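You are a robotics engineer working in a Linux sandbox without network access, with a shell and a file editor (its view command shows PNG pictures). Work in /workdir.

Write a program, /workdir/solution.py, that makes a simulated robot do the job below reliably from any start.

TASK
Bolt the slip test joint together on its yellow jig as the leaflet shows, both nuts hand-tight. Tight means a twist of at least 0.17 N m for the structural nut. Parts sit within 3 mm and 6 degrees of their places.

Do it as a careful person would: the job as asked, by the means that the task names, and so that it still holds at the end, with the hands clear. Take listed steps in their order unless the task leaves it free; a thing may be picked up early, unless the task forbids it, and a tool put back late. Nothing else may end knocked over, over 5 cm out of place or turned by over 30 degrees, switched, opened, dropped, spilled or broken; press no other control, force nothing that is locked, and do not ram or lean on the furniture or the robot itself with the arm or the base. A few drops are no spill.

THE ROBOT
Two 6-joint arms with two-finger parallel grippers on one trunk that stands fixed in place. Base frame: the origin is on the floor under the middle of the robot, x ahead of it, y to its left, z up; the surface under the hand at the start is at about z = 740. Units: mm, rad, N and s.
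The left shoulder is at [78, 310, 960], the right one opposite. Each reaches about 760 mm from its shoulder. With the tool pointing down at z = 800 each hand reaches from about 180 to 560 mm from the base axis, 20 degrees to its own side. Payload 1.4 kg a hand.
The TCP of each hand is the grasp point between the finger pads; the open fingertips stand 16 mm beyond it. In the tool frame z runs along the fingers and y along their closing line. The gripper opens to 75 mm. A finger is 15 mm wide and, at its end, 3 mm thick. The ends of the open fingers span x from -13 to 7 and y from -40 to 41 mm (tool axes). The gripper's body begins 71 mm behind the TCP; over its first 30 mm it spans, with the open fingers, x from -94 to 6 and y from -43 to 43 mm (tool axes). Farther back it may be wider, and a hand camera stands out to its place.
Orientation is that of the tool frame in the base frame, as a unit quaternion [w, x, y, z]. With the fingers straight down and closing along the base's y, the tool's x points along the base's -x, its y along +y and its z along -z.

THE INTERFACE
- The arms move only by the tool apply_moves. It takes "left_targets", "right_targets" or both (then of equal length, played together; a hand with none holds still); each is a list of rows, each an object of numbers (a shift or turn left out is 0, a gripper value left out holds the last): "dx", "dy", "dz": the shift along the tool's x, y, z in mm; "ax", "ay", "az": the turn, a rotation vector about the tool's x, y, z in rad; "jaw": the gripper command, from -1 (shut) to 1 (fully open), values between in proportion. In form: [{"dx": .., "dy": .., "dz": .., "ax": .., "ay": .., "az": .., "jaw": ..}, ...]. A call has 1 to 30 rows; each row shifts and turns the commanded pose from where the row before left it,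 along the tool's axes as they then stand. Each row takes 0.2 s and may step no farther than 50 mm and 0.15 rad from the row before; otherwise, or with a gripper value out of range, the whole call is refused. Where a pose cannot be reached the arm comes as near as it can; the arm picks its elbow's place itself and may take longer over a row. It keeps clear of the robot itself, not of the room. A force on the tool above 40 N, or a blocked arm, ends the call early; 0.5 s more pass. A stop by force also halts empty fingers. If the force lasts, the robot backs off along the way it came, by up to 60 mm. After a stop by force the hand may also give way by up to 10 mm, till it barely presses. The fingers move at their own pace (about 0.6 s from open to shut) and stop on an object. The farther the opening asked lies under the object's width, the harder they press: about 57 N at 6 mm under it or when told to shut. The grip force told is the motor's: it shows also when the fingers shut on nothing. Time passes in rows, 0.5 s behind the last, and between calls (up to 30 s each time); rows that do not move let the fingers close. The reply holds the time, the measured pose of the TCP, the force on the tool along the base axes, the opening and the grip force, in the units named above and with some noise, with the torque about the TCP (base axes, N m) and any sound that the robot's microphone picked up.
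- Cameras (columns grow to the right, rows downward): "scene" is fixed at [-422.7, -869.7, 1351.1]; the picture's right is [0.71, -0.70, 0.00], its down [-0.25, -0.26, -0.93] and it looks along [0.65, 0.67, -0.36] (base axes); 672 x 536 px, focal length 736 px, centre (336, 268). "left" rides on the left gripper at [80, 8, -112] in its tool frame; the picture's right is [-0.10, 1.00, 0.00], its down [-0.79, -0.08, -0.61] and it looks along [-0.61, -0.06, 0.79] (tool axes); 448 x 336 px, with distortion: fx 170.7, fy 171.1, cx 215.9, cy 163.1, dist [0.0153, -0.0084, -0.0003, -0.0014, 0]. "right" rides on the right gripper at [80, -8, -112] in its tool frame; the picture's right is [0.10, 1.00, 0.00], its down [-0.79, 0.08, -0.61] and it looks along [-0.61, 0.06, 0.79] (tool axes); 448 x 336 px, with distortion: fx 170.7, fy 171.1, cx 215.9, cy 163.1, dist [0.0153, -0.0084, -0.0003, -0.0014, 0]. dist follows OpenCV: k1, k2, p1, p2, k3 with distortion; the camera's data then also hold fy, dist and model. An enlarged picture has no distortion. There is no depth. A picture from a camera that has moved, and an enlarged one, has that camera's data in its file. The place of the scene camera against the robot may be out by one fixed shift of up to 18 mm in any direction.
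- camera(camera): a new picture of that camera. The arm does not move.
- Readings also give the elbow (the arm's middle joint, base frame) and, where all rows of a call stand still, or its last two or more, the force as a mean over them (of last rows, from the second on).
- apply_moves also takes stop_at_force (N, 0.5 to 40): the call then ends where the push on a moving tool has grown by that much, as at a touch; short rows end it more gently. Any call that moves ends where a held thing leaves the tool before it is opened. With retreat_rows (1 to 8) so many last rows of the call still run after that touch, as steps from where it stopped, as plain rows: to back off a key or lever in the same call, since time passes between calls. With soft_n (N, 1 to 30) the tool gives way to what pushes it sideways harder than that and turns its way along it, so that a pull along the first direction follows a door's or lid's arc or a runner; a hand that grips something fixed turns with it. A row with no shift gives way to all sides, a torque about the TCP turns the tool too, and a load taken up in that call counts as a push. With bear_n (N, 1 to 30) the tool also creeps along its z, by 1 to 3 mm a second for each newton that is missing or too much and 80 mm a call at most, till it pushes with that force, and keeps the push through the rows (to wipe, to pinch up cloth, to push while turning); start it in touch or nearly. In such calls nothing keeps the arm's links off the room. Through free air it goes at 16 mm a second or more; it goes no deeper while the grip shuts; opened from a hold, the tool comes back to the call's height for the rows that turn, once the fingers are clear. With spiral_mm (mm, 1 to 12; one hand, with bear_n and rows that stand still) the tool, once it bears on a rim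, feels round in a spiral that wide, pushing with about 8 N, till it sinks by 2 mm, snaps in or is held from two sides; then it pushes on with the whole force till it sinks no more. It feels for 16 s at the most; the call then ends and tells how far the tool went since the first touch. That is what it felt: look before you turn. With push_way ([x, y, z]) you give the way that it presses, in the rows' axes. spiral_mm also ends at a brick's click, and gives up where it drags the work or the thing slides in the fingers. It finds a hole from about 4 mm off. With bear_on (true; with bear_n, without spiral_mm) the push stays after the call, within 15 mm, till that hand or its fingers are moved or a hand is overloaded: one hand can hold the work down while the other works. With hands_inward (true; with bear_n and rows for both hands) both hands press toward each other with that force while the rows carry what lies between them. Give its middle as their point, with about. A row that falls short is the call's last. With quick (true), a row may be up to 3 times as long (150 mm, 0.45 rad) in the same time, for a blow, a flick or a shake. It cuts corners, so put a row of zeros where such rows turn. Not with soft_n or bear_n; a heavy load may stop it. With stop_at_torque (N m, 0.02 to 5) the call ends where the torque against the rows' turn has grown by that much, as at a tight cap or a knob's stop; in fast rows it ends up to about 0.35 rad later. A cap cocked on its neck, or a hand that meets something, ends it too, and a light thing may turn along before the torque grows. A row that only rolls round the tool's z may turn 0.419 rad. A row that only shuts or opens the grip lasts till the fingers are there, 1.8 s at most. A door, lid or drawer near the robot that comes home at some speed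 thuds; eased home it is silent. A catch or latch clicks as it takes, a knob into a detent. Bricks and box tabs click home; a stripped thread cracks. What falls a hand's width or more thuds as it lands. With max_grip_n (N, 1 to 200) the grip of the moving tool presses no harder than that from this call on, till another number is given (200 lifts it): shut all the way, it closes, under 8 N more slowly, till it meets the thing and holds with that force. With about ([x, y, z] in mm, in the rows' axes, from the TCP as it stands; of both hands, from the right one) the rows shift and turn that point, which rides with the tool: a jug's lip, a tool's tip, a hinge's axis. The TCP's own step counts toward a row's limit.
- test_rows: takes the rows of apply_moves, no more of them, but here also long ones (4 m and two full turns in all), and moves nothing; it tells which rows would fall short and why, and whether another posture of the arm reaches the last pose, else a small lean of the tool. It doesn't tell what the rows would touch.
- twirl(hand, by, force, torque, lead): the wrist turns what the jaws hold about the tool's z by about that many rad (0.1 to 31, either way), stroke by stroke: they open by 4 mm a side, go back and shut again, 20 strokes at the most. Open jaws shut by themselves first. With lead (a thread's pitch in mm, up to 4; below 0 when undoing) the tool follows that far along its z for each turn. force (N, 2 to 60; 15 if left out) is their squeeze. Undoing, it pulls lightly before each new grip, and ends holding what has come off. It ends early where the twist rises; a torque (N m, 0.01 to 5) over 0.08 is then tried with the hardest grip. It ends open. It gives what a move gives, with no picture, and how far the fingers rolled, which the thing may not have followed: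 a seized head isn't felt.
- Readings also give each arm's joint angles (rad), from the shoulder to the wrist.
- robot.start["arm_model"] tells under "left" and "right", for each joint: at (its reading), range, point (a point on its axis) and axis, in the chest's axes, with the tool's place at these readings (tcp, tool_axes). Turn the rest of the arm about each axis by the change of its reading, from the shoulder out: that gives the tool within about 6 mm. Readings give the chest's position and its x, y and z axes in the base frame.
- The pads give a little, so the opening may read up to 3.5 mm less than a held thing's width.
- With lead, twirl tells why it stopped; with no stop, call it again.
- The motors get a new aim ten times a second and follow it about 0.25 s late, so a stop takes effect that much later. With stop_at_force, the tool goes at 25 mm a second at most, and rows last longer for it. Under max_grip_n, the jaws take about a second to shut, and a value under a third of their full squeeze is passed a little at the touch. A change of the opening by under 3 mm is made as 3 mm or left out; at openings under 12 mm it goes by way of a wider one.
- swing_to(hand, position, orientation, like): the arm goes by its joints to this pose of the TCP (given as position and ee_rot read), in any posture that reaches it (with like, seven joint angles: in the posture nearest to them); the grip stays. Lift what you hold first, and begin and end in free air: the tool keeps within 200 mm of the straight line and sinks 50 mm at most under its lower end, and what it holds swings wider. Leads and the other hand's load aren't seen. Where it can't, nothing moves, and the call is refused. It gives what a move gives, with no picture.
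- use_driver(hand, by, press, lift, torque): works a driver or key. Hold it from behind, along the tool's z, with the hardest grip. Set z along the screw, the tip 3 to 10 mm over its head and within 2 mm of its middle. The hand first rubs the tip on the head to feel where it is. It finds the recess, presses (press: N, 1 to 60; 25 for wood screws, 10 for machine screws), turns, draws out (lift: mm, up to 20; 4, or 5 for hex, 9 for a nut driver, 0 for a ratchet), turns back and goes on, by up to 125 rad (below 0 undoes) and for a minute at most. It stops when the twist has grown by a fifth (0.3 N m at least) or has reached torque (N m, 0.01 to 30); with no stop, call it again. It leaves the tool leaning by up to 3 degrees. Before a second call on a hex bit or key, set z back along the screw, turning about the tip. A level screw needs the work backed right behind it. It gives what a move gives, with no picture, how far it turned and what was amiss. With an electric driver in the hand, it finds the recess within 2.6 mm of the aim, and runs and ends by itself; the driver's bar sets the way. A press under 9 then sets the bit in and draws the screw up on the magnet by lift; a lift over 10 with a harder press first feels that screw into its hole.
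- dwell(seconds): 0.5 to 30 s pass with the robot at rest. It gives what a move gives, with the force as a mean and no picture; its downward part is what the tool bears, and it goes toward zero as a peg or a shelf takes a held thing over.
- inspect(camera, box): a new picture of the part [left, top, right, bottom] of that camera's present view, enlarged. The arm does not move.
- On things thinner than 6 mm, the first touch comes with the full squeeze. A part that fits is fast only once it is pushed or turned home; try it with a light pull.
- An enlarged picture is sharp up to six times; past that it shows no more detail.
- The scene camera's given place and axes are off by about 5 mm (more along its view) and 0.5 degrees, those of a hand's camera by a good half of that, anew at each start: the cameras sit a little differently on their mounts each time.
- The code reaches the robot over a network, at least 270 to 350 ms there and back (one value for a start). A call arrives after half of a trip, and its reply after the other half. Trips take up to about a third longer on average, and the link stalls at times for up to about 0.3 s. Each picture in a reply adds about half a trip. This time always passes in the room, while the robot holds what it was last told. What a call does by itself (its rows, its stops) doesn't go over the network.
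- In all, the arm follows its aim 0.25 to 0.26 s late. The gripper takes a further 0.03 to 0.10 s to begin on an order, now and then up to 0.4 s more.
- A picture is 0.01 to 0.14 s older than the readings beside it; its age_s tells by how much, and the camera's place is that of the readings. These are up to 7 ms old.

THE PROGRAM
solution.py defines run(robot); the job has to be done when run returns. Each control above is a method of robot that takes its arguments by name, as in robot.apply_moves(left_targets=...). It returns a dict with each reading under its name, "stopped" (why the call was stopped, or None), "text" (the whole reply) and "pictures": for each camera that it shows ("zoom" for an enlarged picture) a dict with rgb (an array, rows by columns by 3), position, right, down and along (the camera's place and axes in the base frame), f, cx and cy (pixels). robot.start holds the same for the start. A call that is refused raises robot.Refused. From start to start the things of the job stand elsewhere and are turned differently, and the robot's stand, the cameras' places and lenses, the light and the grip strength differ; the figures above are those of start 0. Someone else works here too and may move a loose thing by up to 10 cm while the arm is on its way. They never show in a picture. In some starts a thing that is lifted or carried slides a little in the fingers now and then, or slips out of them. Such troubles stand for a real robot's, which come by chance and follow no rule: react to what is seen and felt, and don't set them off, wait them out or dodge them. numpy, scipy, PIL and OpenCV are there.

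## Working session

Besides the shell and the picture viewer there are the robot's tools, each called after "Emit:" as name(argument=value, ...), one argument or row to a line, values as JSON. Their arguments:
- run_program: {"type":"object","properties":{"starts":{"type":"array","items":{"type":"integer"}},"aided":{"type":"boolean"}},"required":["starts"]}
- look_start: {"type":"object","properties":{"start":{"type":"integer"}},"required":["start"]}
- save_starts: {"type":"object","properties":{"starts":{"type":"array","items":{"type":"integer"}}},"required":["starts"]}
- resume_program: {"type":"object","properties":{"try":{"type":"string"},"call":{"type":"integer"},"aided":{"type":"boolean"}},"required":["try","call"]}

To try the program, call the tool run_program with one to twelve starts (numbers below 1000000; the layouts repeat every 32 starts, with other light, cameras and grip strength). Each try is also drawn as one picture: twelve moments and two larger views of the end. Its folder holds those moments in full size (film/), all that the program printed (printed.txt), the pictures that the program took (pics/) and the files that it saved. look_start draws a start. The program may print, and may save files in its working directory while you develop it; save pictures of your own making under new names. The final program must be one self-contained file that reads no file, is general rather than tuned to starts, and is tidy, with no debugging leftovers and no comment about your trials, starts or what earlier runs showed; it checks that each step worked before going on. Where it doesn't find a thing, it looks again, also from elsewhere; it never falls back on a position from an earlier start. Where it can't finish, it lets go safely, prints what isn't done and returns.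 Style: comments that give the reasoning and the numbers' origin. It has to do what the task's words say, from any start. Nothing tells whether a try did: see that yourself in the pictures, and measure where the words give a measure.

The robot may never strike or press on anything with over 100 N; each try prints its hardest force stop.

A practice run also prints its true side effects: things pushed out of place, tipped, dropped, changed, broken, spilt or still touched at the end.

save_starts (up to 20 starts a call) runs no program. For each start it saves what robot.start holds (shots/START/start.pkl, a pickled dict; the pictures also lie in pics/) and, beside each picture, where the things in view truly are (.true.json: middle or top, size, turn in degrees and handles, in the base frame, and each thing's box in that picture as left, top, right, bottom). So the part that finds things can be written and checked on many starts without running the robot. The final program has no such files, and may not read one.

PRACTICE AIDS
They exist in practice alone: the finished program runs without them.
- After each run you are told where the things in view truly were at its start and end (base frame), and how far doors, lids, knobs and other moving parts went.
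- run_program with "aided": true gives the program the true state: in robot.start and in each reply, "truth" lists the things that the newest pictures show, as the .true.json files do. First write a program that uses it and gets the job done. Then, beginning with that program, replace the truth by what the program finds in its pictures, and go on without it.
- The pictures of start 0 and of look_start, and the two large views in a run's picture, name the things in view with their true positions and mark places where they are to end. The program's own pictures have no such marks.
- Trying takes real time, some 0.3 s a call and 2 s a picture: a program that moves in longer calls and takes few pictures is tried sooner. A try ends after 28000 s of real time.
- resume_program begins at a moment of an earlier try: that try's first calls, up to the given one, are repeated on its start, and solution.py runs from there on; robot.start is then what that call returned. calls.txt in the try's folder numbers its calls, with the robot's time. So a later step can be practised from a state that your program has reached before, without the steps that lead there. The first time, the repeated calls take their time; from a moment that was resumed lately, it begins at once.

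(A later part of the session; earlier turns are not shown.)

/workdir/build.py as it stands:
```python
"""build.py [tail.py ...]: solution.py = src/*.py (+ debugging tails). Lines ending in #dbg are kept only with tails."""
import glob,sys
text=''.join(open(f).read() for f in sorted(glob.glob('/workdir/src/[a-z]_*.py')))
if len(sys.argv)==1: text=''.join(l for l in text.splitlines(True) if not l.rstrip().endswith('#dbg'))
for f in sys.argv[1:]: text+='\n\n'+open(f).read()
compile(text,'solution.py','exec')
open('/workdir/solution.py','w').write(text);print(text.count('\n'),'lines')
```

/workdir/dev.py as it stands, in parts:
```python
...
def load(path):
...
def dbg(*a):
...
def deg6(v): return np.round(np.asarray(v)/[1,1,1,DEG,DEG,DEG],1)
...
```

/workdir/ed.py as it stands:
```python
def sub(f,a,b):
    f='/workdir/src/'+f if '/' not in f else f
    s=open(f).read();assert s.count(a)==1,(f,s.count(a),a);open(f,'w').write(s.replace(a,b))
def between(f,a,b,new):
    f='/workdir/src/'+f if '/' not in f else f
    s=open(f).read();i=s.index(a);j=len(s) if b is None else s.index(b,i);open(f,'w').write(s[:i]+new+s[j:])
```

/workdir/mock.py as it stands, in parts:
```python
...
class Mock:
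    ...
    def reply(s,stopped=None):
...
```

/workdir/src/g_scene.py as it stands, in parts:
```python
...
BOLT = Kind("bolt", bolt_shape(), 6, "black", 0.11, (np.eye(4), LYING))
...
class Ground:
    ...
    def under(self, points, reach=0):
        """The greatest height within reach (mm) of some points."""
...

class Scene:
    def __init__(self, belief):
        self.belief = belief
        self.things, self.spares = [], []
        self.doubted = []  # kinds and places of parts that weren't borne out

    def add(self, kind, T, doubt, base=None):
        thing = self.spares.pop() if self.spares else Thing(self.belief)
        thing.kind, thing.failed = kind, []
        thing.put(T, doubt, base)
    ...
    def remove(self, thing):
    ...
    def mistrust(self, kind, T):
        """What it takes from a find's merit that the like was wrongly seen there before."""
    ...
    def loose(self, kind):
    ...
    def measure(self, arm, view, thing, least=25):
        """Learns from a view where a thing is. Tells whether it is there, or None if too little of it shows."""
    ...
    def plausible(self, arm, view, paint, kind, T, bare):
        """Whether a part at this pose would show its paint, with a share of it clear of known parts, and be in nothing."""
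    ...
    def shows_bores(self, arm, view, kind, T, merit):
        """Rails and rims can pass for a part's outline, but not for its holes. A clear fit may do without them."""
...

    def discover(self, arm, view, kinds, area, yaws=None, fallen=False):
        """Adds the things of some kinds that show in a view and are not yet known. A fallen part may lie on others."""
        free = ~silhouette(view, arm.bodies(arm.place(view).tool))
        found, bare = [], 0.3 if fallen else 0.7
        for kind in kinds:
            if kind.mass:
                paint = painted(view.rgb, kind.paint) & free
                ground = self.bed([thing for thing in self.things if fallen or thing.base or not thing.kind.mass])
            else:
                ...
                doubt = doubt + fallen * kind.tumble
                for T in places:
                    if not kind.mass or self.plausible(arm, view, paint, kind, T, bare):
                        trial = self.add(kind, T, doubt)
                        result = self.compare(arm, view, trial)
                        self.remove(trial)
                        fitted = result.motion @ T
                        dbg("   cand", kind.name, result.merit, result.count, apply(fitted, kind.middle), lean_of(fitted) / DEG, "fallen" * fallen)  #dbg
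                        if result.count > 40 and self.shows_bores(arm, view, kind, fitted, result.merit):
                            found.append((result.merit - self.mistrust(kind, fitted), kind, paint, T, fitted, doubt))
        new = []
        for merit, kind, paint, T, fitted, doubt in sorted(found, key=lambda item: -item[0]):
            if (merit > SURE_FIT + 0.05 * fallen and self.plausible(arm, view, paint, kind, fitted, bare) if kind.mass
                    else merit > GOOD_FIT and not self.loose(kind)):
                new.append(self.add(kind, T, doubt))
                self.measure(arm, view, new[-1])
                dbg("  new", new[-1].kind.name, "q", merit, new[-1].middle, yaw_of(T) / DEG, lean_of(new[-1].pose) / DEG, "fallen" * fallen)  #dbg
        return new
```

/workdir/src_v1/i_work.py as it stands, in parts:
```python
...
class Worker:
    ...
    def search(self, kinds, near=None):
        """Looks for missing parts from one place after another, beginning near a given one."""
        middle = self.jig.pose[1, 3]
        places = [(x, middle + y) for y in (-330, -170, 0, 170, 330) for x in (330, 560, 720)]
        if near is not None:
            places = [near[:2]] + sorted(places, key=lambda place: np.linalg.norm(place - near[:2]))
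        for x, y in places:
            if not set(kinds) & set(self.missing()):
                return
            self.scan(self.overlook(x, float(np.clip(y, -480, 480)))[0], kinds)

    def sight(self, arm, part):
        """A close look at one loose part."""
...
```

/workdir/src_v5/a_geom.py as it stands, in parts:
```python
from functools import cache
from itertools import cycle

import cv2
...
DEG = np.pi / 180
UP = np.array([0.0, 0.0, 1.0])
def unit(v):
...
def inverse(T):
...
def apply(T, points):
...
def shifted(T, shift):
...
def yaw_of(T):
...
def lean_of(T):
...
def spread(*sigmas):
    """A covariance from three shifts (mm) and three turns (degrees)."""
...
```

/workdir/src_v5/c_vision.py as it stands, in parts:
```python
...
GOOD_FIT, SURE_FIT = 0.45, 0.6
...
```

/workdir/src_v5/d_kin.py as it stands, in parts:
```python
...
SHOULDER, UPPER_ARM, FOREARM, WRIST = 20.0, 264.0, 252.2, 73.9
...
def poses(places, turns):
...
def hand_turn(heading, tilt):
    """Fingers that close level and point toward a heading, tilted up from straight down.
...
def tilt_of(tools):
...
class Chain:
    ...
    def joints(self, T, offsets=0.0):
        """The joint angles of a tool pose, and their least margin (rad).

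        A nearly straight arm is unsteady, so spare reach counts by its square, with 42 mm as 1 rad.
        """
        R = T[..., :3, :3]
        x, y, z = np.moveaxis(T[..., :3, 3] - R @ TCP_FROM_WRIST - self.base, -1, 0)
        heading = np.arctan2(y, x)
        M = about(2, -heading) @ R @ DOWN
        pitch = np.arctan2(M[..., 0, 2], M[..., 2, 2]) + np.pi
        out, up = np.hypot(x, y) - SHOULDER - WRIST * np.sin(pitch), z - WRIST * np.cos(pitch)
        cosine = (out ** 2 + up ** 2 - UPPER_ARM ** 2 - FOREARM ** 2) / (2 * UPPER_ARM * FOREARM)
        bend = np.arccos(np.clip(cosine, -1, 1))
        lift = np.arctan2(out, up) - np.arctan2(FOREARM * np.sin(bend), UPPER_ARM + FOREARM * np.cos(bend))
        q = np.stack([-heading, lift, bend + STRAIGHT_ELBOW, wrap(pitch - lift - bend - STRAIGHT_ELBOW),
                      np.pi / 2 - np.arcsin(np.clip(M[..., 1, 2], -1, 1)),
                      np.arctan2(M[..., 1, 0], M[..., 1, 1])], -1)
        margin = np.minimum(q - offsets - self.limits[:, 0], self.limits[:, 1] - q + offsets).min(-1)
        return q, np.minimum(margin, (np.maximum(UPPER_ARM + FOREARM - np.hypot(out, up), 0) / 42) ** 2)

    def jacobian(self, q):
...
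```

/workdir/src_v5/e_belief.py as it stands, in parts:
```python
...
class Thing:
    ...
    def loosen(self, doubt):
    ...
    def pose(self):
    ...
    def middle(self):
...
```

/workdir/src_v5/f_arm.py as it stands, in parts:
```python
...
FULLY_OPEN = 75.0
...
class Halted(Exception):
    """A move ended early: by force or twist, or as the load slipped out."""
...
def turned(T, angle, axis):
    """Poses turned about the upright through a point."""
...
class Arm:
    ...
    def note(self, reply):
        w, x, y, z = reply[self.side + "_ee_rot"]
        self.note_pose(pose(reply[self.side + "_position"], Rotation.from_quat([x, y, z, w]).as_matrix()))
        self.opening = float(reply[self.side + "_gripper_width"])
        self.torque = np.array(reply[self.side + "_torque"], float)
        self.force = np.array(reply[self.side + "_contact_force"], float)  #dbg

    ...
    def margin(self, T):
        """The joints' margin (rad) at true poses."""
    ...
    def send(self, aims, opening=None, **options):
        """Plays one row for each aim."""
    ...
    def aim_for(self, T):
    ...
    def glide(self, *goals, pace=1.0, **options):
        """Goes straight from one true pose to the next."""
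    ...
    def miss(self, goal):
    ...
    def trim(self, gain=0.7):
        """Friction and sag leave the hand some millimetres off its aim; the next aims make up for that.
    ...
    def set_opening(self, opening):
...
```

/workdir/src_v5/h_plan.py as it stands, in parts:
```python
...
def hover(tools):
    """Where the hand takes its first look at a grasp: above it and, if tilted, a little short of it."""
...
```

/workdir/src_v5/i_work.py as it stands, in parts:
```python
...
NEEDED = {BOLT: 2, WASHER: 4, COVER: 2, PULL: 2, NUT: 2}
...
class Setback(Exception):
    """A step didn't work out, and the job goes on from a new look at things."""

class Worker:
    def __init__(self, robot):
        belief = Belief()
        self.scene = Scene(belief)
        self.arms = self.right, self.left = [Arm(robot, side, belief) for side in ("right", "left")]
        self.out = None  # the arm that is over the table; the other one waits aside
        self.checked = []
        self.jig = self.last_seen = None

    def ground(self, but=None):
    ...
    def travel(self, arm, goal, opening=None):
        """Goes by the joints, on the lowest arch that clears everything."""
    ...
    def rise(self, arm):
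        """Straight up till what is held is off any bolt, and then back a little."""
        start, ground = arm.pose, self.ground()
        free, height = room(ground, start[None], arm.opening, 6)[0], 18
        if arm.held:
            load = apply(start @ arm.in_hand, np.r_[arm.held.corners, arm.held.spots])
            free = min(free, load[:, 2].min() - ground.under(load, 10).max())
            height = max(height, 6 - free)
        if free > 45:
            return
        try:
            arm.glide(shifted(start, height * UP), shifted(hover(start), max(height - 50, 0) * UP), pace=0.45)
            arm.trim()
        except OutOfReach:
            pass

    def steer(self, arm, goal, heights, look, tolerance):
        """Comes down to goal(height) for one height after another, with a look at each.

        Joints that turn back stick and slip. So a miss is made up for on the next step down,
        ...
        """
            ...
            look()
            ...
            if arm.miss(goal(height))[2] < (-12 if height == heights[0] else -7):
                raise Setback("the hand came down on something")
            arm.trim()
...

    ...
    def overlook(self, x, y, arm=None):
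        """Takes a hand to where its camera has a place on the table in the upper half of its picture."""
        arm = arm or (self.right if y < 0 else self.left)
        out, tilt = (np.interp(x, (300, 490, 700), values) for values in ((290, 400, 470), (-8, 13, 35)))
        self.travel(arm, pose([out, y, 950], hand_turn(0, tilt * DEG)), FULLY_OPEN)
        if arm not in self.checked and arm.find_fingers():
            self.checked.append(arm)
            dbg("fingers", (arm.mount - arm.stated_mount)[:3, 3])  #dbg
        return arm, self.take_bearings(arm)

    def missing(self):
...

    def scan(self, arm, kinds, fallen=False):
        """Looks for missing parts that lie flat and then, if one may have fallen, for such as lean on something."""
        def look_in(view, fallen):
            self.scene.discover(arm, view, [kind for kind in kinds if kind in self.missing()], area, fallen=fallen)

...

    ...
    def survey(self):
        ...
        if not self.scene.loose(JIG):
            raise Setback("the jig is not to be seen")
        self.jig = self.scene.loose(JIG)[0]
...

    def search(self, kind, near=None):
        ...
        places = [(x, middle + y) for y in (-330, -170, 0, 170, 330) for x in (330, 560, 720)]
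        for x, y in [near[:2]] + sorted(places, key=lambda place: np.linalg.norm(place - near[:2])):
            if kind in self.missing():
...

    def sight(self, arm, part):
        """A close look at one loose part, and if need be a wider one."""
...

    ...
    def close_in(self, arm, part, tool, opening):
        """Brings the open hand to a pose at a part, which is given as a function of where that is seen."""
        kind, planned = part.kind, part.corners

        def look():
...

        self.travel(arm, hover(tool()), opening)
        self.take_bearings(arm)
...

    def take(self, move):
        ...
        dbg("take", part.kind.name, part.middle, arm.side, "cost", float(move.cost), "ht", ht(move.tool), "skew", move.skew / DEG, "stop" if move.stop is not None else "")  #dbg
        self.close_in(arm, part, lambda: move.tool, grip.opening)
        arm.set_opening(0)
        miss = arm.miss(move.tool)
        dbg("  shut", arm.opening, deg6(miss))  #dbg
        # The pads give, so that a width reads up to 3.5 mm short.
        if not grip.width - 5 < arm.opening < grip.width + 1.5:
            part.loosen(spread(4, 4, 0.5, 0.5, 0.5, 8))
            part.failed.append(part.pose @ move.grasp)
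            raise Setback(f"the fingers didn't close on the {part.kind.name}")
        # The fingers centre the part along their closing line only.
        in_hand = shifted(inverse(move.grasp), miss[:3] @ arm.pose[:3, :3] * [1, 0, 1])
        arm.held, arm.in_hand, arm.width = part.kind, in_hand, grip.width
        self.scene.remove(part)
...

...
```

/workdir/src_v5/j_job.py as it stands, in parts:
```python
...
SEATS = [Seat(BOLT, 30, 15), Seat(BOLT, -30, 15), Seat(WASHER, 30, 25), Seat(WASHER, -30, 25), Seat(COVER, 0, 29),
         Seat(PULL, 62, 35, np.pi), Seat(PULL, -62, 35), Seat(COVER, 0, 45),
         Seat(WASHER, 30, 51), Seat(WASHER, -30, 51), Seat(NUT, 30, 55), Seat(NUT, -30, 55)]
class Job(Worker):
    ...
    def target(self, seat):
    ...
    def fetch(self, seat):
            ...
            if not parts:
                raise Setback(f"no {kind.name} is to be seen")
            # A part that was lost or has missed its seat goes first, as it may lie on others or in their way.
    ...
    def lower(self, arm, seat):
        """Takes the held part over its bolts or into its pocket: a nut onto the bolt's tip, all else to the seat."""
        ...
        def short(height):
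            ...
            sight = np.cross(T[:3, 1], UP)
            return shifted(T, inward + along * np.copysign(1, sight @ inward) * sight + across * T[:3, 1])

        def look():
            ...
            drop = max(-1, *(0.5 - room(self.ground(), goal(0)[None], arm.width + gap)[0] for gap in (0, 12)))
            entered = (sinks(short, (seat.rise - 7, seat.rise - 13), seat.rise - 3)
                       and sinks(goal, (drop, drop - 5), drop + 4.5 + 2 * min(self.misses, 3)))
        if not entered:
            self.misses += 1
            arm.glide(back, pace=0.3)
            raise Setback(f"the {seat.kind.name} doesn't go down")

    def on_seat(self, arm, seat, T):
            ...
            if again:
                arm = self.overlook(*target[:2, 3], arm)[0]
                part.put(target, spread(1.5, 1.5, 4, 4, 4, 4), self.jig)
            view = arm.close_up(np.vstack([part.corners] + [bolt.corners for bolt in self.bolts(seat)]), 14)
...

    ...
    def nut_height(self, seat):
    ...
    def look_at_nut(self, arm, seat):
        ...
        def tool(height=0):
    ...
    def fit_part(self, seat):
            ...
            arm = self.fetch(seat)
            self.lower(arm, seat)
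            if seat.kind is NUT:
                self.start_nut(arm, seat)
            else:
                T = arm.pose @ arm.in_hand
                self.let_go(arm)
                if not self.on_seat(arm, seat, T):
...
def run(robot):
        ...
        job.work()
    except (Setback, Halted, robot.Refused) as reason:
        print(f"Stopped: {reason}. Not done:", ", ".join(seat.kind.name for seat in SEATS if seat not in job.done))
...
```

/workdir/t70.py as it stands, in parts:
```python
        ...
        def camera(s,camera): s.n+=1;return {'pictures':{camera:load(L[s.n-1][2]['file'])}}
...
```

```bash
cd /workdir && python - <<'E'
from ed import *
# B: trunk clearance
sub('d_kin.py','''        A nearly straight arm is unsteady, so spare reach counts by its square, with 42 mm as 1 rad.
''','''        A nearly straight arm is unsteady, so spare reach counts by its square, with 42 mm as 1 rad.
        The wrist has to keep 190 mm from the trunk's middle; 100 mm more count as 1 rad.
''')
sub('d_kin.py','''        return q, np.minimum(margin, (np.maximum(UPPER_ARM + FOREARM - np.hypot(out, up), 0) / 42) ** 2)
''','''        spare = np.maximum(UPPER_ARM + FOREARM - np.hypot(out, up), 0)
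        ahead, aside = (self.base[k] + (out + SHOULDER) * part(heading) for k, part in enumerate((np.cos, np.sin)))
        clearance = np.hypot(ahead, np.maximum(np.abs(aside) - 60, 0)) - 190
        return q, np.min([margin, (spare / 42) ** 2, clearance / 100], 0)
''')
# G: Blocked
sub('i_work.py','''class Worker:
''','''class Blocked(Setback):
    """The hand, or what it holds, didn't get down to its aim."""


class Impasse(Exception):
    """Trying again would be of no use."""


class Worker:
''')
sub('i_work.py','raise Setback("the hand came down on something")','raise Blocked("the hand came down on something")')
sub('i_work.py','raise Setback("the jig is not to be seen")','raise Impasse("the jig is not to be seen")')
# A: overlook
sub('i_work.py','''        arm = arm or (self.right if y < 0 else self.left)
        out, tilt = (np.interp(x, (300, 490, 700), values) for values in ((290, 400, 470), (-8, 13, 35)))
        self.travel(arm, pose([out, y, 950], hand_turn(0, tilt * DEG)), FULLY_OPEN)
''','''        out, tilt = (np.interp(x, (300, 490, 700), values) for values in ((290, 400, 470), (-8, 13, 35)))
        arm = arm or (self.right if y < 0 else self.left)
        # An arm that would be stretched stays up to 150 mm more to its own side.
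        places = np.array([out, y, 950]) + np.outer(np.arange(0, 151, 15), [0, np.sign(arm.chain.base[1]), 0])
        goals = poses(places, hand_turn(0, tilt * DEG))
        self.travel(arm, goals[np.minimum(arm.margin(goals), 0.15).argmax()], FULLY_OPEN)
''')
# C
between('i_work.py','        kind, planned = part.kind, part.corners\n','        self.travel(arm, hover(tool()), opening)','''        def marks():
            return np.vstack([part.corners, apply(tool(), [0, 0, -100])])

        def look():
            self.sight(arm, part)
            if part.kind is not kind or np.abs(marks() - planned).max() > 10:
                raise Setback(f"the {part.kind.name} lies otherwise than thought")

        kind, planned = part.kind, marks()
''')
between('i_work.py','        self.close_in(arm, part, lambda: move.tool, grip.opening)','        # The fingers centre the part','''        try:
            self.close_in(arm, part, lambda: move.tool, grip.opening)
            arm.set_opening(0)
            dbg("  shut", arm.opening, deg6(arm.miss(move.tool)))  #dbg
            # The pads give, so that a width reads up to 3.5 mm short.
            if not grip.width - 5 < arm.opening < grip.width + 1.5:
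                raise Blocked(f"the fingers didn't close on the {part.kind.name}")
        except Blocked:
            part.loosen(spread(4, 4, 0.5, 0.5, 0.5, 8))
            part.failed.append(part.pose @ move.grasp)
            raise
''')
sub('i_work.py','in_hand = shifted(inverse(move.grasp), miss[:3] @ arm.pose[:3, :3] * [1, 0, 1])','in_hand = shifted(inverse(move.grasp), arm.miss(move.tool)[:3] @ arm.pose[:3, :3] * [1, 0, 1])')
sub('i_work.py','"""The hand, or what it holds, didn\'t get down to its aim."""','"""The hand, its fingers or what they hold didn\'t get to their aim."""')
E
grep -n "def on_seat" -A32 src/j_job.py | head -5; python - <<'E'
from dev import *
L=pickle.load(open('runs/016_start251/rec.pkl','rb'));C={s:Chain(L[0][2],s) for s in('left','right')}
for x in (330,490,560,720):
    out, tilt = (np.interp(x, (300, 490, 700), values) for values in ((290, 400, 470), (-8, 13, 35)))
    print(x,[(y,round(float(C['right'].joints(pose([out,y,950],hand_turn(0,tilt*DEG)))[1]),2)) for y in (-480,-300,-100,0,30,70,100,130)])
E
```

```text
153:    def on_seat(self, arm, seat, T):
154-        """Looks, if need be from further back too, whether a part that was let go near a pose lies on its seat."""
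155-        target = self.target(seat)
156-        period = 2 * np.pi / seat.kind.alike
157-        target = target @ pose(turn=period * np.round(yaw_of(inverse(target) @ T) / period))
330 [(-480, 0.23), (-300, 0.26), (-100, 0.21), (0, 0.08), (30, 0.0), (70, -0.24), (100, -0.28), (130, -0.26)]
490 [(-480, 0.44), (-300, 0.53), (-100, 0.42), (0, 0.23), (30, 0.09), (70, -0.1), (100, -0.09), (130, -0.08)]
560 [(-480, 0.58), (-300, 0.67), (-100, 0.56), (0, 0.36), (30, 0.2), (70, -0.01), (100, 0.0), (130, 0.0)]
720 [(-480, 0.9), (-300, 1.01), (-100, 0.88), (0, 0.68), (30, 0.59), (70, 0.05), (100, 0.0), (130, 0.0)]
```

```bash
cd /workdir && python - <<'E'
from ed import *
sub('a_geom.py','from functools import cache\n','from contextlib import suppress\nfrom functools import cache\n')
sub('j_job.py','''                arm = self.overlook(*target[:2, 3], arm)[0]
''','''                with suppress(Halted):
                    self.overlook(*target[:2, 3], arm)
''')
sub('i_work.py','''        try:
            arm.glide(shifted(start, height * UP), shifted(hover(start), max(height - 50, 0) * UP), pace=0.45)
            arm.trim()
        except OutOfReach:
            pass
''','''        with suppress(OutOfReach):
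            arm.glide(shifted(start, height * UP), shifted(hover(start), max(height - 50, 0) * UP), pace=0.45)
            arm.trim()
''')
# D
sub('j_job.py','''            return shifted(T, inward + along * np.copysign(1, sight @ inward) * sight + across * T[:3, 1])
''','''            # The arm is stiffest along its fingers, so a tilted hand wedges a bolt's head against the far chamfer.
            early = 1 + (seat.kind is BOLT) * np.interp(tilt_of(T), (25 * DEG, 55 * DEG), (0, 1.6))
            return shifted(T, early * inward + along * np.copysign(1, sight @ inward) * sight + across * T[:3, 1])
''')
sub('j_job.py','(seat.rise - 7, seat.rise - 13), seat.rise - 3)','(seat.rise - 7, seat.rise - 13), seat.rise - 4)')
sub('j_job.py','''            self.misses += 1
            arm.glide(back, pace=0.3)
            raise Setback(f"the {seat.kind.name} doesn't go down")
''','''            arm.glide(back, pace=0.3)
            raise Blocked(f"the {seat.kind.name} doesn't go down")
''')
sub('j_job.py','''            self.lower(arm, seat)
''','''            try:
                self.lower(arm, seat)
            except Blocked:
                self.misses += 1
                raise
''')
# F
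between('i_work.py','''        for x, y in [near[:2]] + sorted(places''','    def sight(','''        places = [near[:2]] + sorted(places, key=lambda place: np.linalg.norm(place - near[:2]))
        # On the second round a fainter likeness will do; a close look comes before any grasp.
        for doubtful, (x, y) in product((0, 0.09), places):
            if kind in self.missing():
                self.scan(self.overlook(x, float(np.clip(y, -480, 480)))[0], NEEDED, True, SURE_FIT - doubtful)

''')
sub('a_geom.py','from itertools import cycle\n','from itertools import cycle, product\n')
sub('i_work.py','def scan(self, arm, kinds, fallen=False):','def scan(self, arm, kinds, fallen=False, needed=SURE_FIT):')
sub('i_work.py','area, fallen=fallen)','area, None, fallen, needed)')
sub('g_scene.py','def discover(self, arm, view, kinds, area, yaws=None, fallen=False):','def discover(self, arm, view, kinds, area, yaws=None, fallen=False, needed=SURE_FIT):')
sub('g_scene.py','merit > SURE_FIT + 0.05 * fallen','merit > needed + 0.05 * fallen')
sub('j_job.py','raise Setback(f"no {kind.name} is to be seen")','raise Impasse(f"no {kind.name} is to be seen")')
sub('j_job.py','except (Setback, Halted, robot.Refused) as reason:','except (Setback, Impasse, Halted, robot.Refused) as reason:')
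E
grep -n "new = \[\]" -A10 src/g_scene.py; grep -n "discover(" src/*.py
```

```text
297:        new = []
298-        for merit, kind, paint, T, fitted, doubt in sorted(found, key=lambda item: -item[0]):
299-            if (merit > needed + 0.05 * fallen and self.plausible(arm, view, paint, kind, fitted, bare) if kind.mass
300-                    else merit > GOOD_FIT and not self.loose(kind)):
301-                new.append(self.add(kind, T, doubt))
302-                self.measure(arm, view, new[-1])
303-                dbg("  new", new[-1].kind.name, "q", merit, new[-1].middle, yaw_of(T) / DEG, lean_of(new[-1].pose) / DEG, "fallen" * fallen)  #dbg
304-        return new
src/g_scene.py:275:    def discover(self, arm, view, kinds, area, yaws=None, fallen=False, needed=SURE_FIT):
src/i_work.py:137:            self.scene.discover(arm, view, [kind for kind in kinds if kind in self.missing()], area, None, fallen, needed)
src/i_work.py:157:                    self.scene.discover(looking, view, [kind], areas[kind], SQUARE)
```

```bash
cd /workdir && python - <<'E'
from ed import *
sub('g_scene.py','''class Scene:
''','''def rested(view, ground, kind, T):
    """Moves a fallen part along the line of sight, which a picture tells least, till it rests on something."""
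    steps = np.arange(-15, 16)
    shifts = np.outer(steps, unit(apply(T, kind.middle) - view.camera[:3, 3]))
    points = apply(T, kind.shape.edges[:, :3]) + shifts[:, None]
    gaps = np.abs((points[..., 2] - ground.under(points)).min(1))
    return shifted(T, shifts[(np.minimum(gaps, 6) + 0.2 * np.abs(steps)).argmin()])


class Scene:
''')
between('g_scene.py','''                        if result.count > 40 and self.shows_bores''',None,'''                        if result.count > 40 and self.shows_bores(arm, view, kind, fitted, result.merit):
                            guess = (rested(view, ground, kind, fitted), spread(3, 3, 1, 3, 3, 4)) if fallen else (T, doubt)
                            found.append((result.merit - self.mistrust(kind, fitted), kind, paint, fitted, guess))
        for merit, kind, paint, fitted, guess in sorted(found, key=lambda item: -item[0]):
            if (merit > needed + 0.05 * fallen and self.plausible(arm, view, paint, kind, fitted, bare) if kind.mass
                    else merit > GOOD_FIT and not self.loose(kind)):
                self.measure(arm, view, self.add(kind, *guess))
                needed = SURE_FIT  # one doubtful find is enough for a view
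                dbg("  new", self.things[-1].kind.name, "q", merit, self.things[-1].middle, yaw_of(guess[0]) / DEG, lean_of(self.things[-1].pose) / DEG, "fallen" * fallen)  #dbg
''')
E
python t70.py runs/016_start251 0 79 94 99 2>&1 | grep -v cand; grep -n "discover" t28.py
```

```text
79
      new bolt q 0.61 [ 772.02 -194.57  767.66] 20.38 0.0 
      new bolt q 0.7 [558.14  99.46 769.79] -179.13 103.43 fallen
94
      new bolt q 0.66 [558.94 100.84 769.14] -177.97 103.13 fallen
99
      new bolt q 0.69 [558.38  99.88 769.29] -179.13 103.86 fallen
13:            for kind,area in FX.get((side,k),[]): S.discover(A,v,[kind],area,np.arange(-20,21,5)*DEG)
19:                for th in S.discover(A,v,kinds,(300,840,-540,270) if side=='right' else (300,750,0,540)): when[th]=f'{side[0]}{k}'
```

```bash
cd /workdir && cat > tail_res.py <<'E'
# ---- resume after the slip of 016_start251 (development only)
_RESUME='/workdir/runs/016_start251/ck0.pkl'
_restore=restore
def restore(job):
    _restore(job)
    for a in job.arms: a.note(_R._r.start);a.aim=a.read
    job.out=job.right;b=min(job.scene.loose(BOLT),key=lambda t:t.middle[0]);job.scene.remove(b);job.last_seen=np.array([550.,75,790])
    del SEATS[2:]
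E
python build.py rec.py tail_res.py
```

```text
2364 lines
```

Emit:
resume_program(
  try="016_start251",
  call=68,
  aided=true,
)

```text
start 251: the program ran to its end; ended at 382 s after 100 calls; force stops 0; side effects: none; picture: runs/017_start251/film.png
truly, at the start (base frame, mm): cover plate middle [435.0, 318.0, 761.0], turned -92.0 degrees; cover plate middle [515.0, 316.0, 761.0], turned -92.0 degrees; pull plate middle [595.0, 314.0, 763.0], turned 88.0 degrees; pull plate middle [675.0, 312.0, 763.0], turned -92.0 degrees; structural bolt middle [647.0, -55.0, 768.0], turned -74.0 degrees; hardened washer middle [464.0, -141.0, 760.0], turned -88.0 degrees; hardened washer middle [534.0, -139.0, 760.0], turned -88.0 degrees; structural bolt middle [772.0, -189.0, 768.0], turned 0.0 degrees; hardened washer middle [466.0, -211.0, 760.0], turned -88.0 degrees; hardened washer middle [536.0, -209.0, 760.0], turned -88.0 degrees; structural nut middle [489.0, -280.0, 754.0], turned -88.0 degrees; structural nut middle [579.0, -277.0, 754.0], turned -88.0 degrees; yellow duster middle [503.0, 585.0, 756.0], its own corners [[500.0, 558.0, 740.0], [565.0, 522.0, 757.0], [562.0, 646.0, 711.0], [425.0, 605.0, 741.0]], 24% lying open; blue t-shirt middle [611.0, -434.0, 790.0], its own corners (two of the hem, then the upper outer ends) [[653.0, -338.0, 746.0], [635.0, -368.0, 745.0], [571.0, -337.0, 774.0], [585.0, -339.0, 748.0]], the middle of its top edge [590.0, -490.0, 825.0], 12% lying open; plate board middle [555.0, 315.0, 749.0], turned -92.0 degrees; laundry tub middle [605.0, -438.0, 780.0], turned -90.0 degrees
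truly, at the end (base frame, mm): cover plate middle [435.0, 318.0, 761.0], turned -92.0 degrees; cover plate middle [515.0, 316.0, 761.0], turned -92.0 degrees; pull plate middle [595.0, 314.0, 763.0], turned 88.0 degrees; pull plate middle [675.0, 312.0, 763.0], turned -92.0 degrees; structural bolt middle [551.0, 80.0, 784.0], turned -150.0 degrees; hardened washer middle [464.0, -141.0, 760.0], turned -88.0 degrees; hardened washer middle [534.0, -139.0, 760.0], turned -88.0 degrees; structural bolt middle [550.0, 20.0, 784.0], turned 29.0 degrees; hardened washer middle [466.0, -211.0, 760.0], turned -88.0 degrees; hardened washer middle [536.0, -209.0, 760.0], turned -88.0 degrees; structural nut middle [489.0, -280.0, 754.0], turned -88.0 degrees; structural nut middle [579.0, -277.0, 754.0], turned -88.0 degrees; yellow duster middle [503.0, 585.0, 756.0], its own corners [[500.0, 558.0, 740.0], [565.0, 522.0, 757.0], [562.0, 646.0, 711.0], [425.0, 605.0, 741.0]], 24% lying open; blue t-shirt middle [611.0, -434.0, 790.0], its own corners (two of the hem, then the upper outer ends) [[653.0, -338.0, 746.0], [635.0, -368.0, 745.0], [571.0, -337.0, 774.0], [585.0, -339.0, 748.0]], the middle of its top edge [590.0, -490.0, 825.0], 12% lying open; plate board middle [555.0, 315.0, 749.0], turned -92.0 degrees; laundry tub middle [605.0, -438.0, 780.0], turned -90.0 degrees
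```

```bash
cd /workdir; grep " take \|offer\|lowered\|SETBACK\| new \|confirm\|put aside" runs/017_start251/dbg.txt | cut -c1-170
```

```text
 32  174.4   new bolt q 0.77 [557.72, 100.63, 770.73] -179.73 104.26 fallen
 32  174.4 take bolt [557.72, 100.63, 770.73] left cost 12.19 ht -106/24 skew [0.0, 20.0] stop
 50  227.0 take bolt [403.19, -27.86, 752.17] left cost 7.29 ht -57/51 skew [0.0, 0.0] 
 60  246.9 offer bolt 30 cost 3.72 ht 86/-42 margin 0.4
 69  264.4   lowered to 1.2 off [-0.65, 0.38, 2.21] lean 0.53 enough 4.2 F [-2.0, -0.3, 2.2] TRUE [550, 80, 784] y-150 t0
 71  266.8   lowered to 1.95 off [0.02, -0.05, 2.47] lean 0.55 enough 6.45 F [-7.6, 0.4, 0.5] TRUE [550, 80, 784] y-150 t0
 74  272.1 confirm bolt 30 True [0.3, -0.0, 0.6, -0.1, 0.3, 1.6] TRUE [551, 80, 784] y-150 t0
 74  272.1 take bolt [771.06, -194.84, 767.65] right cost 14.85 ht 9/65 skew [0.0, 0.0] stop
 78  288.9 SETBACK the bolt lies otherwise than thought
 79  292.1 take bolt [771.33, -194.29, 767.63] right cost 15.33 ht 9/65 skew [0.0, 0.0] stop
 99  329.0 take bolt [400.5, 124.71, 770.25] left cost 0.42 ht 30/29 skew [0.0, 0.0] 
111  354.1 offer bolt -30 cost 0.16 ht -29/30 margin 1.15
120  367.6   lowered to 1.2 off [-1.04, 0.16, 2.18] lean 0.34 enough 4.2 F [-1.7, 1.4, 1.8] TRUE [549, 20, 786] y30 t1
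122  370.0   lowered to -1.0 off [-0.62, 0.41, 0.54] lean 0.2 enough 3.5 F [4.2, -3.1, 4.1] TRUE [550, 20, 784] y29 t1
125  374.7 confirm bolt -30 True [0.1, -0.1, 0.7, 0.4, 0.6, -1.4] TRUE [550, 20, 784] y29 t0
```

```bash
cd /workdir; for s in 225 240 224 248 229 226 246; do echo -n "$s: "; grep -B1 -A1 "HALTED" runs/016_start$s/dbg.txt | grep -v "^--" | grep -A1 -B1 "torque" | grep -v "^--" | sed 's/.*shut.*M \[.*, \(.*\)\]/before \1/; s/.*HALTED.*\] \[.*, \(.*\)\]/stop \1/; s/.*turned \(.*\) True/turn \1;/' | tr '\n' ' '; echo; done; grep HALTED runs/016_start225/dbg.txt | head -2; grep -A14 "HALTED" runs/016_start240/dbg.txt | tail -22 | cut -c1-170
```

```text
225: before 0.0 stop -0.09 turn -40.36; before 0.01 stop -0.07 turn -1.45; before -0.06 stop -0.07 turn -2.53; before 0.03 stop -0.03 turn -2.3; 
240: before 0.07 stop 0.17 turn -109.03; before 0.04 stop 0.02 turn -0.21; before 0.01 stop -0.08 turn -111.81; before 0.09 stop 0.05 turn -0.61; 
224: before 0.07 stop -0.06 turn -57.21; before 0.11 stop 0.05 turn -0.08; before -0.03 stop 0.09 turn -57.13; before 0.05 stop 0.01 turn -0.11; 
248: before -0.05 stop -0.02 turn -63.33; before -0.04 stop -0.01 turn -0.38; before 0.0 stop -0.03 turn -44.92; before -0.05 stop -0.11 turn -2.03; 
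229: before -0.01 stop 0.02 turn -118.19; before 0.05 stop -0.08 turn -0.6; before -0.13 stop -0.08 turn -1.79; before -0.15 stop -0.13 turn -2.35; 
226: before 0.0 stop 0.09 turn -56.86; before 0.05 stop 0.04 turn -0.28; before 0.04 stop 0.06 turn -39.2; before 0.01 stop -0.05 turn -1.3; 
246: before 0.01 stop 0.11 turn -107.86; before 0.08 stop 0.07 turn -0.39; before 0.21 stop 0.25 turn -2.07; before -0.06 stop -0.17 turn -0.79; 
457 1030.3   HALTED stopped in row 27 (left hand): the torque grew by the amount asked; the commanded pose is now the measured one [0.5, 0.3, 0.8] [-0.04, 0.06, -0.09]
462 1037.5   HALTED stopped in row 4 (left hand): the torque grew by the amount asked; the commanded pose is now the measured one [-4.7, 3.1, -2.0] [0.06, -0.08, -0.07]
451  995.9    measure tray q 0.81 n 444 [0.1, 0.6, 0.0, -0.0, 0.0, 0.0] chi 0.85
451  995.9    measure rack q 0.0 n 0 [0.0, 0.0, 0.0, 0.0, 0.0, 0.0] chi 0.0
452  995.9    measure nut q 0.75 n 376 [0.7, -0.0, -0.4, 0.1, 0.4, 2.3] chi 1.55
454  999.6    measure nut q 0.76 n 366 [-0.3, 0.3, 0.6, 0.1, 0.2, 0.3] chi 1.26
--
565 1301.2   HALTED stopped in row 8 (right hand): the torque grew by the amount asked; the commanded pose is now the measured one [4.5, 3.8, 0.9] [-0.01, 0.19, -0.08]
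566 1302.9   turned -111.81 True
566 1302.9  regrip right 94/59 cost 6.03 120.0
568 1307.6    measure cover plate q 0.75 n 232 [0.0, 4.4, 0.7, -0.1, 0.1, -0.1] chi 2.61
568 1307.6    measure bolt q 0.85 n 72 [0.0, -0.8, 0.3, -0.0, 0.0, -0.0] chi 0.61
568 1307.6    measure nut q 0.84 n 182 [0.2, -1.4, -0.2, -1.3, -0.4, 0.6] chi 1.42
568 1307.6   nut True [0.0, 0.01, -0.06] lean 1.29 yaw 35.48 TRUE [550, -30, 803] y-54 t0 TRUE [550, 0, 762] y-90 t0
568 1307.6   back, miss [0.7, -2.8, -4.0, -0.1, -0.1, -0.1]
570 1311.8   shut 23.2 [2.2, -1.8, -1.5, -0.3, 0.0, -0.1] F [9.1, 1.2, 0.5] M [-0.14, 0.18, 0.09]
571 1313.3   HALTED stopped in row 3 (right hand): the torque grew by the amount asked; the commanded pose is now the measured one [-9.4, -1.1, -0.9] [0.17, 0.04, 0.05]
572 1314.6   turned -0.61 True
574 1317.5    measure cover plate q 0.85 n 344 [0.8, -1.1, -0.1, 0.1, -0.1, -0.1] chi 1.06
574 1317.5    measure bolt q 0.81 n 110 [0.3, -1.7, 0.9, 0.1, -0.0, -0.0] chi 0.81
574 1317.5    measure nut q 0.79 n 261 [-0.0, 0.4, 0.2, 1.2, -0.0, -0.1] chi 1.26
574 1317.5   nut True [0.02, 0.04, 0.16] lean 1.17 yaw 34.81 TRUE [550, -30, 803] y-54 t0 TRUE [550, 0, 762] y-90 t0
574 1317.5  travel right [270.0, -450.0, 1000.0] [0, 0, 0, 0, 100, 100]
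575 1325.8 end; real 2995 s, cpu 278 s
```

```bash
cd /workdir && python - <<'E'
from ed import *
sub('f_arm.py','''        self.torque = np.array(reply[self.side + "_torque"], float)
''','''        self.torque = np.array(reply[self.side + "_torque"], float)  #dbg
''')
sub('j_job.py','''    except (Setback, Impasse, Halted, robot.Refused) as reason:
''','''    except Exception as reason:  # whatever ends the job, the hands are still to be emptied and taken away
        dbg("STOPPED", _tb.format_exc())  #dbg
''')
E
cat > tail_drop.py <<'E'
# ---- lets parts fall on purpose, to practise the recovery; then probes the nuts (development only)
_RNG=None;_DROPPED=set();_send=Arm.send;_take=Worker.take;_lower=Job.lower;_PLAN={}
def _take2(job,move):
    global _RNG
    if _RNG is None: _RNG=np.random.default_rng(int(abs(_R.start['left_position'][0]*1000+_R.start['right_position'][1]*77)))
    n=len(job.fitted);_PLAN.clear();_PLAN['n']=n
    if n not in _DROPPED and _RNG.random()<.33: _PLAN.update(way=_RNG.uniform(50,105))
    _take(job,move)
def _lower2(job,arm,seat):
    _PLAN.pop('way',None)
    if len(job.fitted) not in _DROPPED and _RNG.random()<.12: _PLAN.update(z=(job.target(seat)@inverse(arm.in_hand))[2,3]+seat.rise+_RNG.uniform(10,26),xy=job.target(seat)[:2,3])
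    try: _lower(job,arm,seat)
    finally: _PLAN.pop('z',None)
def _send2(arm,aims,opening=None,**o):
    k=None
    if arm.held and opening is None:
        P=np.array([arm.aim[:3,3]]+[a[:3,3] for a in aims])
        if 'way' in _PLAN:
            s=np.cumsum(np.linalg.norm(np.diff(P,axis=0),axis=1))
            if s[-1]>_PLAN['way']: k=int(np.argmax(s>_PLAN['way']))
            else: _PLAN['way']-=s[-1]
        elif 'z' in _PLAN and P[-1,2]<_PLAN['z'] and np.linalg.norm(P[0,:2]-_PLAN['xy'])<30: k=0
    if k is None: return _send(arm,aims,opening,**o)
    _DROPPED.add(_PLAN['n']);_PLAN.pop('way',None);over=_PLAN.pop('z',None)
    if k>1: _send(arm,aims[:k-1])
    _send(arm,aims[max(k-1,0):k+1],min(arm.opening+25,75));_send(arm,[arm.aim]*2);_send(arm,[arm.aim],0)
    dbg('DROPPED',arm.held.name,arm.pose[:3,3],'over' if over else '');raise Halted('dropped')
Worker.take=_take2;Arm.send=_send2;Job.lower=_lower2
_run_down=Job.run_down
def _run_down2(job,seat):
    if seat is not SEATS[-1]: return _run_down(job,seat)
    rise=job.rise
    def probe(arm):
        if np.linalg.norm(arm.pose[:3,3]-job.fitted[seat].middle)>25 or job.nut_height(seat)>1.8: return rise(arm)
        job.look_at_nut(arm,seat);arm.set_opening(0);start,axis,before=arm.wanted,job.target(seat)[:3,3],arm.pose
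        for a in (0,1,2,3,4,5,6,7,8,10,12,14,17,20):
            T=arm.aim_for(turned(start,a*DEG,axis));arm.send([T,T,T])
            dbg('PROBE',a,'hand %.1f'%(yaw_of(arm.pose@inverse(before))/DEG),'twist %.2f'%(arm.torque+np.cross(arm.pose[:3,3]-axis,arm.force)/1000)[2])
        arm.set_opening(44);job.look_at_nut(arm,seat);rise(arm)
    job.rise=probe
    try: _run_down(job,seat)
    finally: job.rise=rise
Job.run_down=_run_down2
E
export OMP_NUM_THREADS=1 OPENBLAS_NUM_THREADS=1; (bash m2.sh 24 > /tmp/m1.txt 2>&1 &) ; bash m2.sh 2 > /tmp/m2.txt 2>&1; sleep 15; cat /tmp/m1.txt /tmp/m2.txt; python build.py rec.py tail_drop.py
```

```text
take bolt [730.83, -396.0, 750.34] right cost 14.41 ht 0/44 skew [0.0, 0.0] stop
slide [673.0, 181.0, 763.0] cost 0.95 0/51 85
take pull plate [588.0, 181.0, 763.0] left cost 5.57 ht -75/34 skew [14.0, 0.0] stop
take cover plate [513.0, 181.0, 761.0] left cost 6.01 ht -89/19 skew [0.0, 0.0] stop
24 done 12 time 1067 calls 376 pics 217 min margin 0.093 real 54
take bolt [715.83, -390.0, 750.34] right cost 15.11 ht 0/39 skew [0.0, -10.0] stop
slide [666.0, 216.0, 763.0] cost 0.78 6/47 85
take pull plate [581.63, 205.64, 763.0] left cost 4.74 ht -75/29 skew [7.0, 0.0] stop
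2 done 12 time 1035 calls 364 pics 209 min margin 0.136 real 49
2400 lines
```

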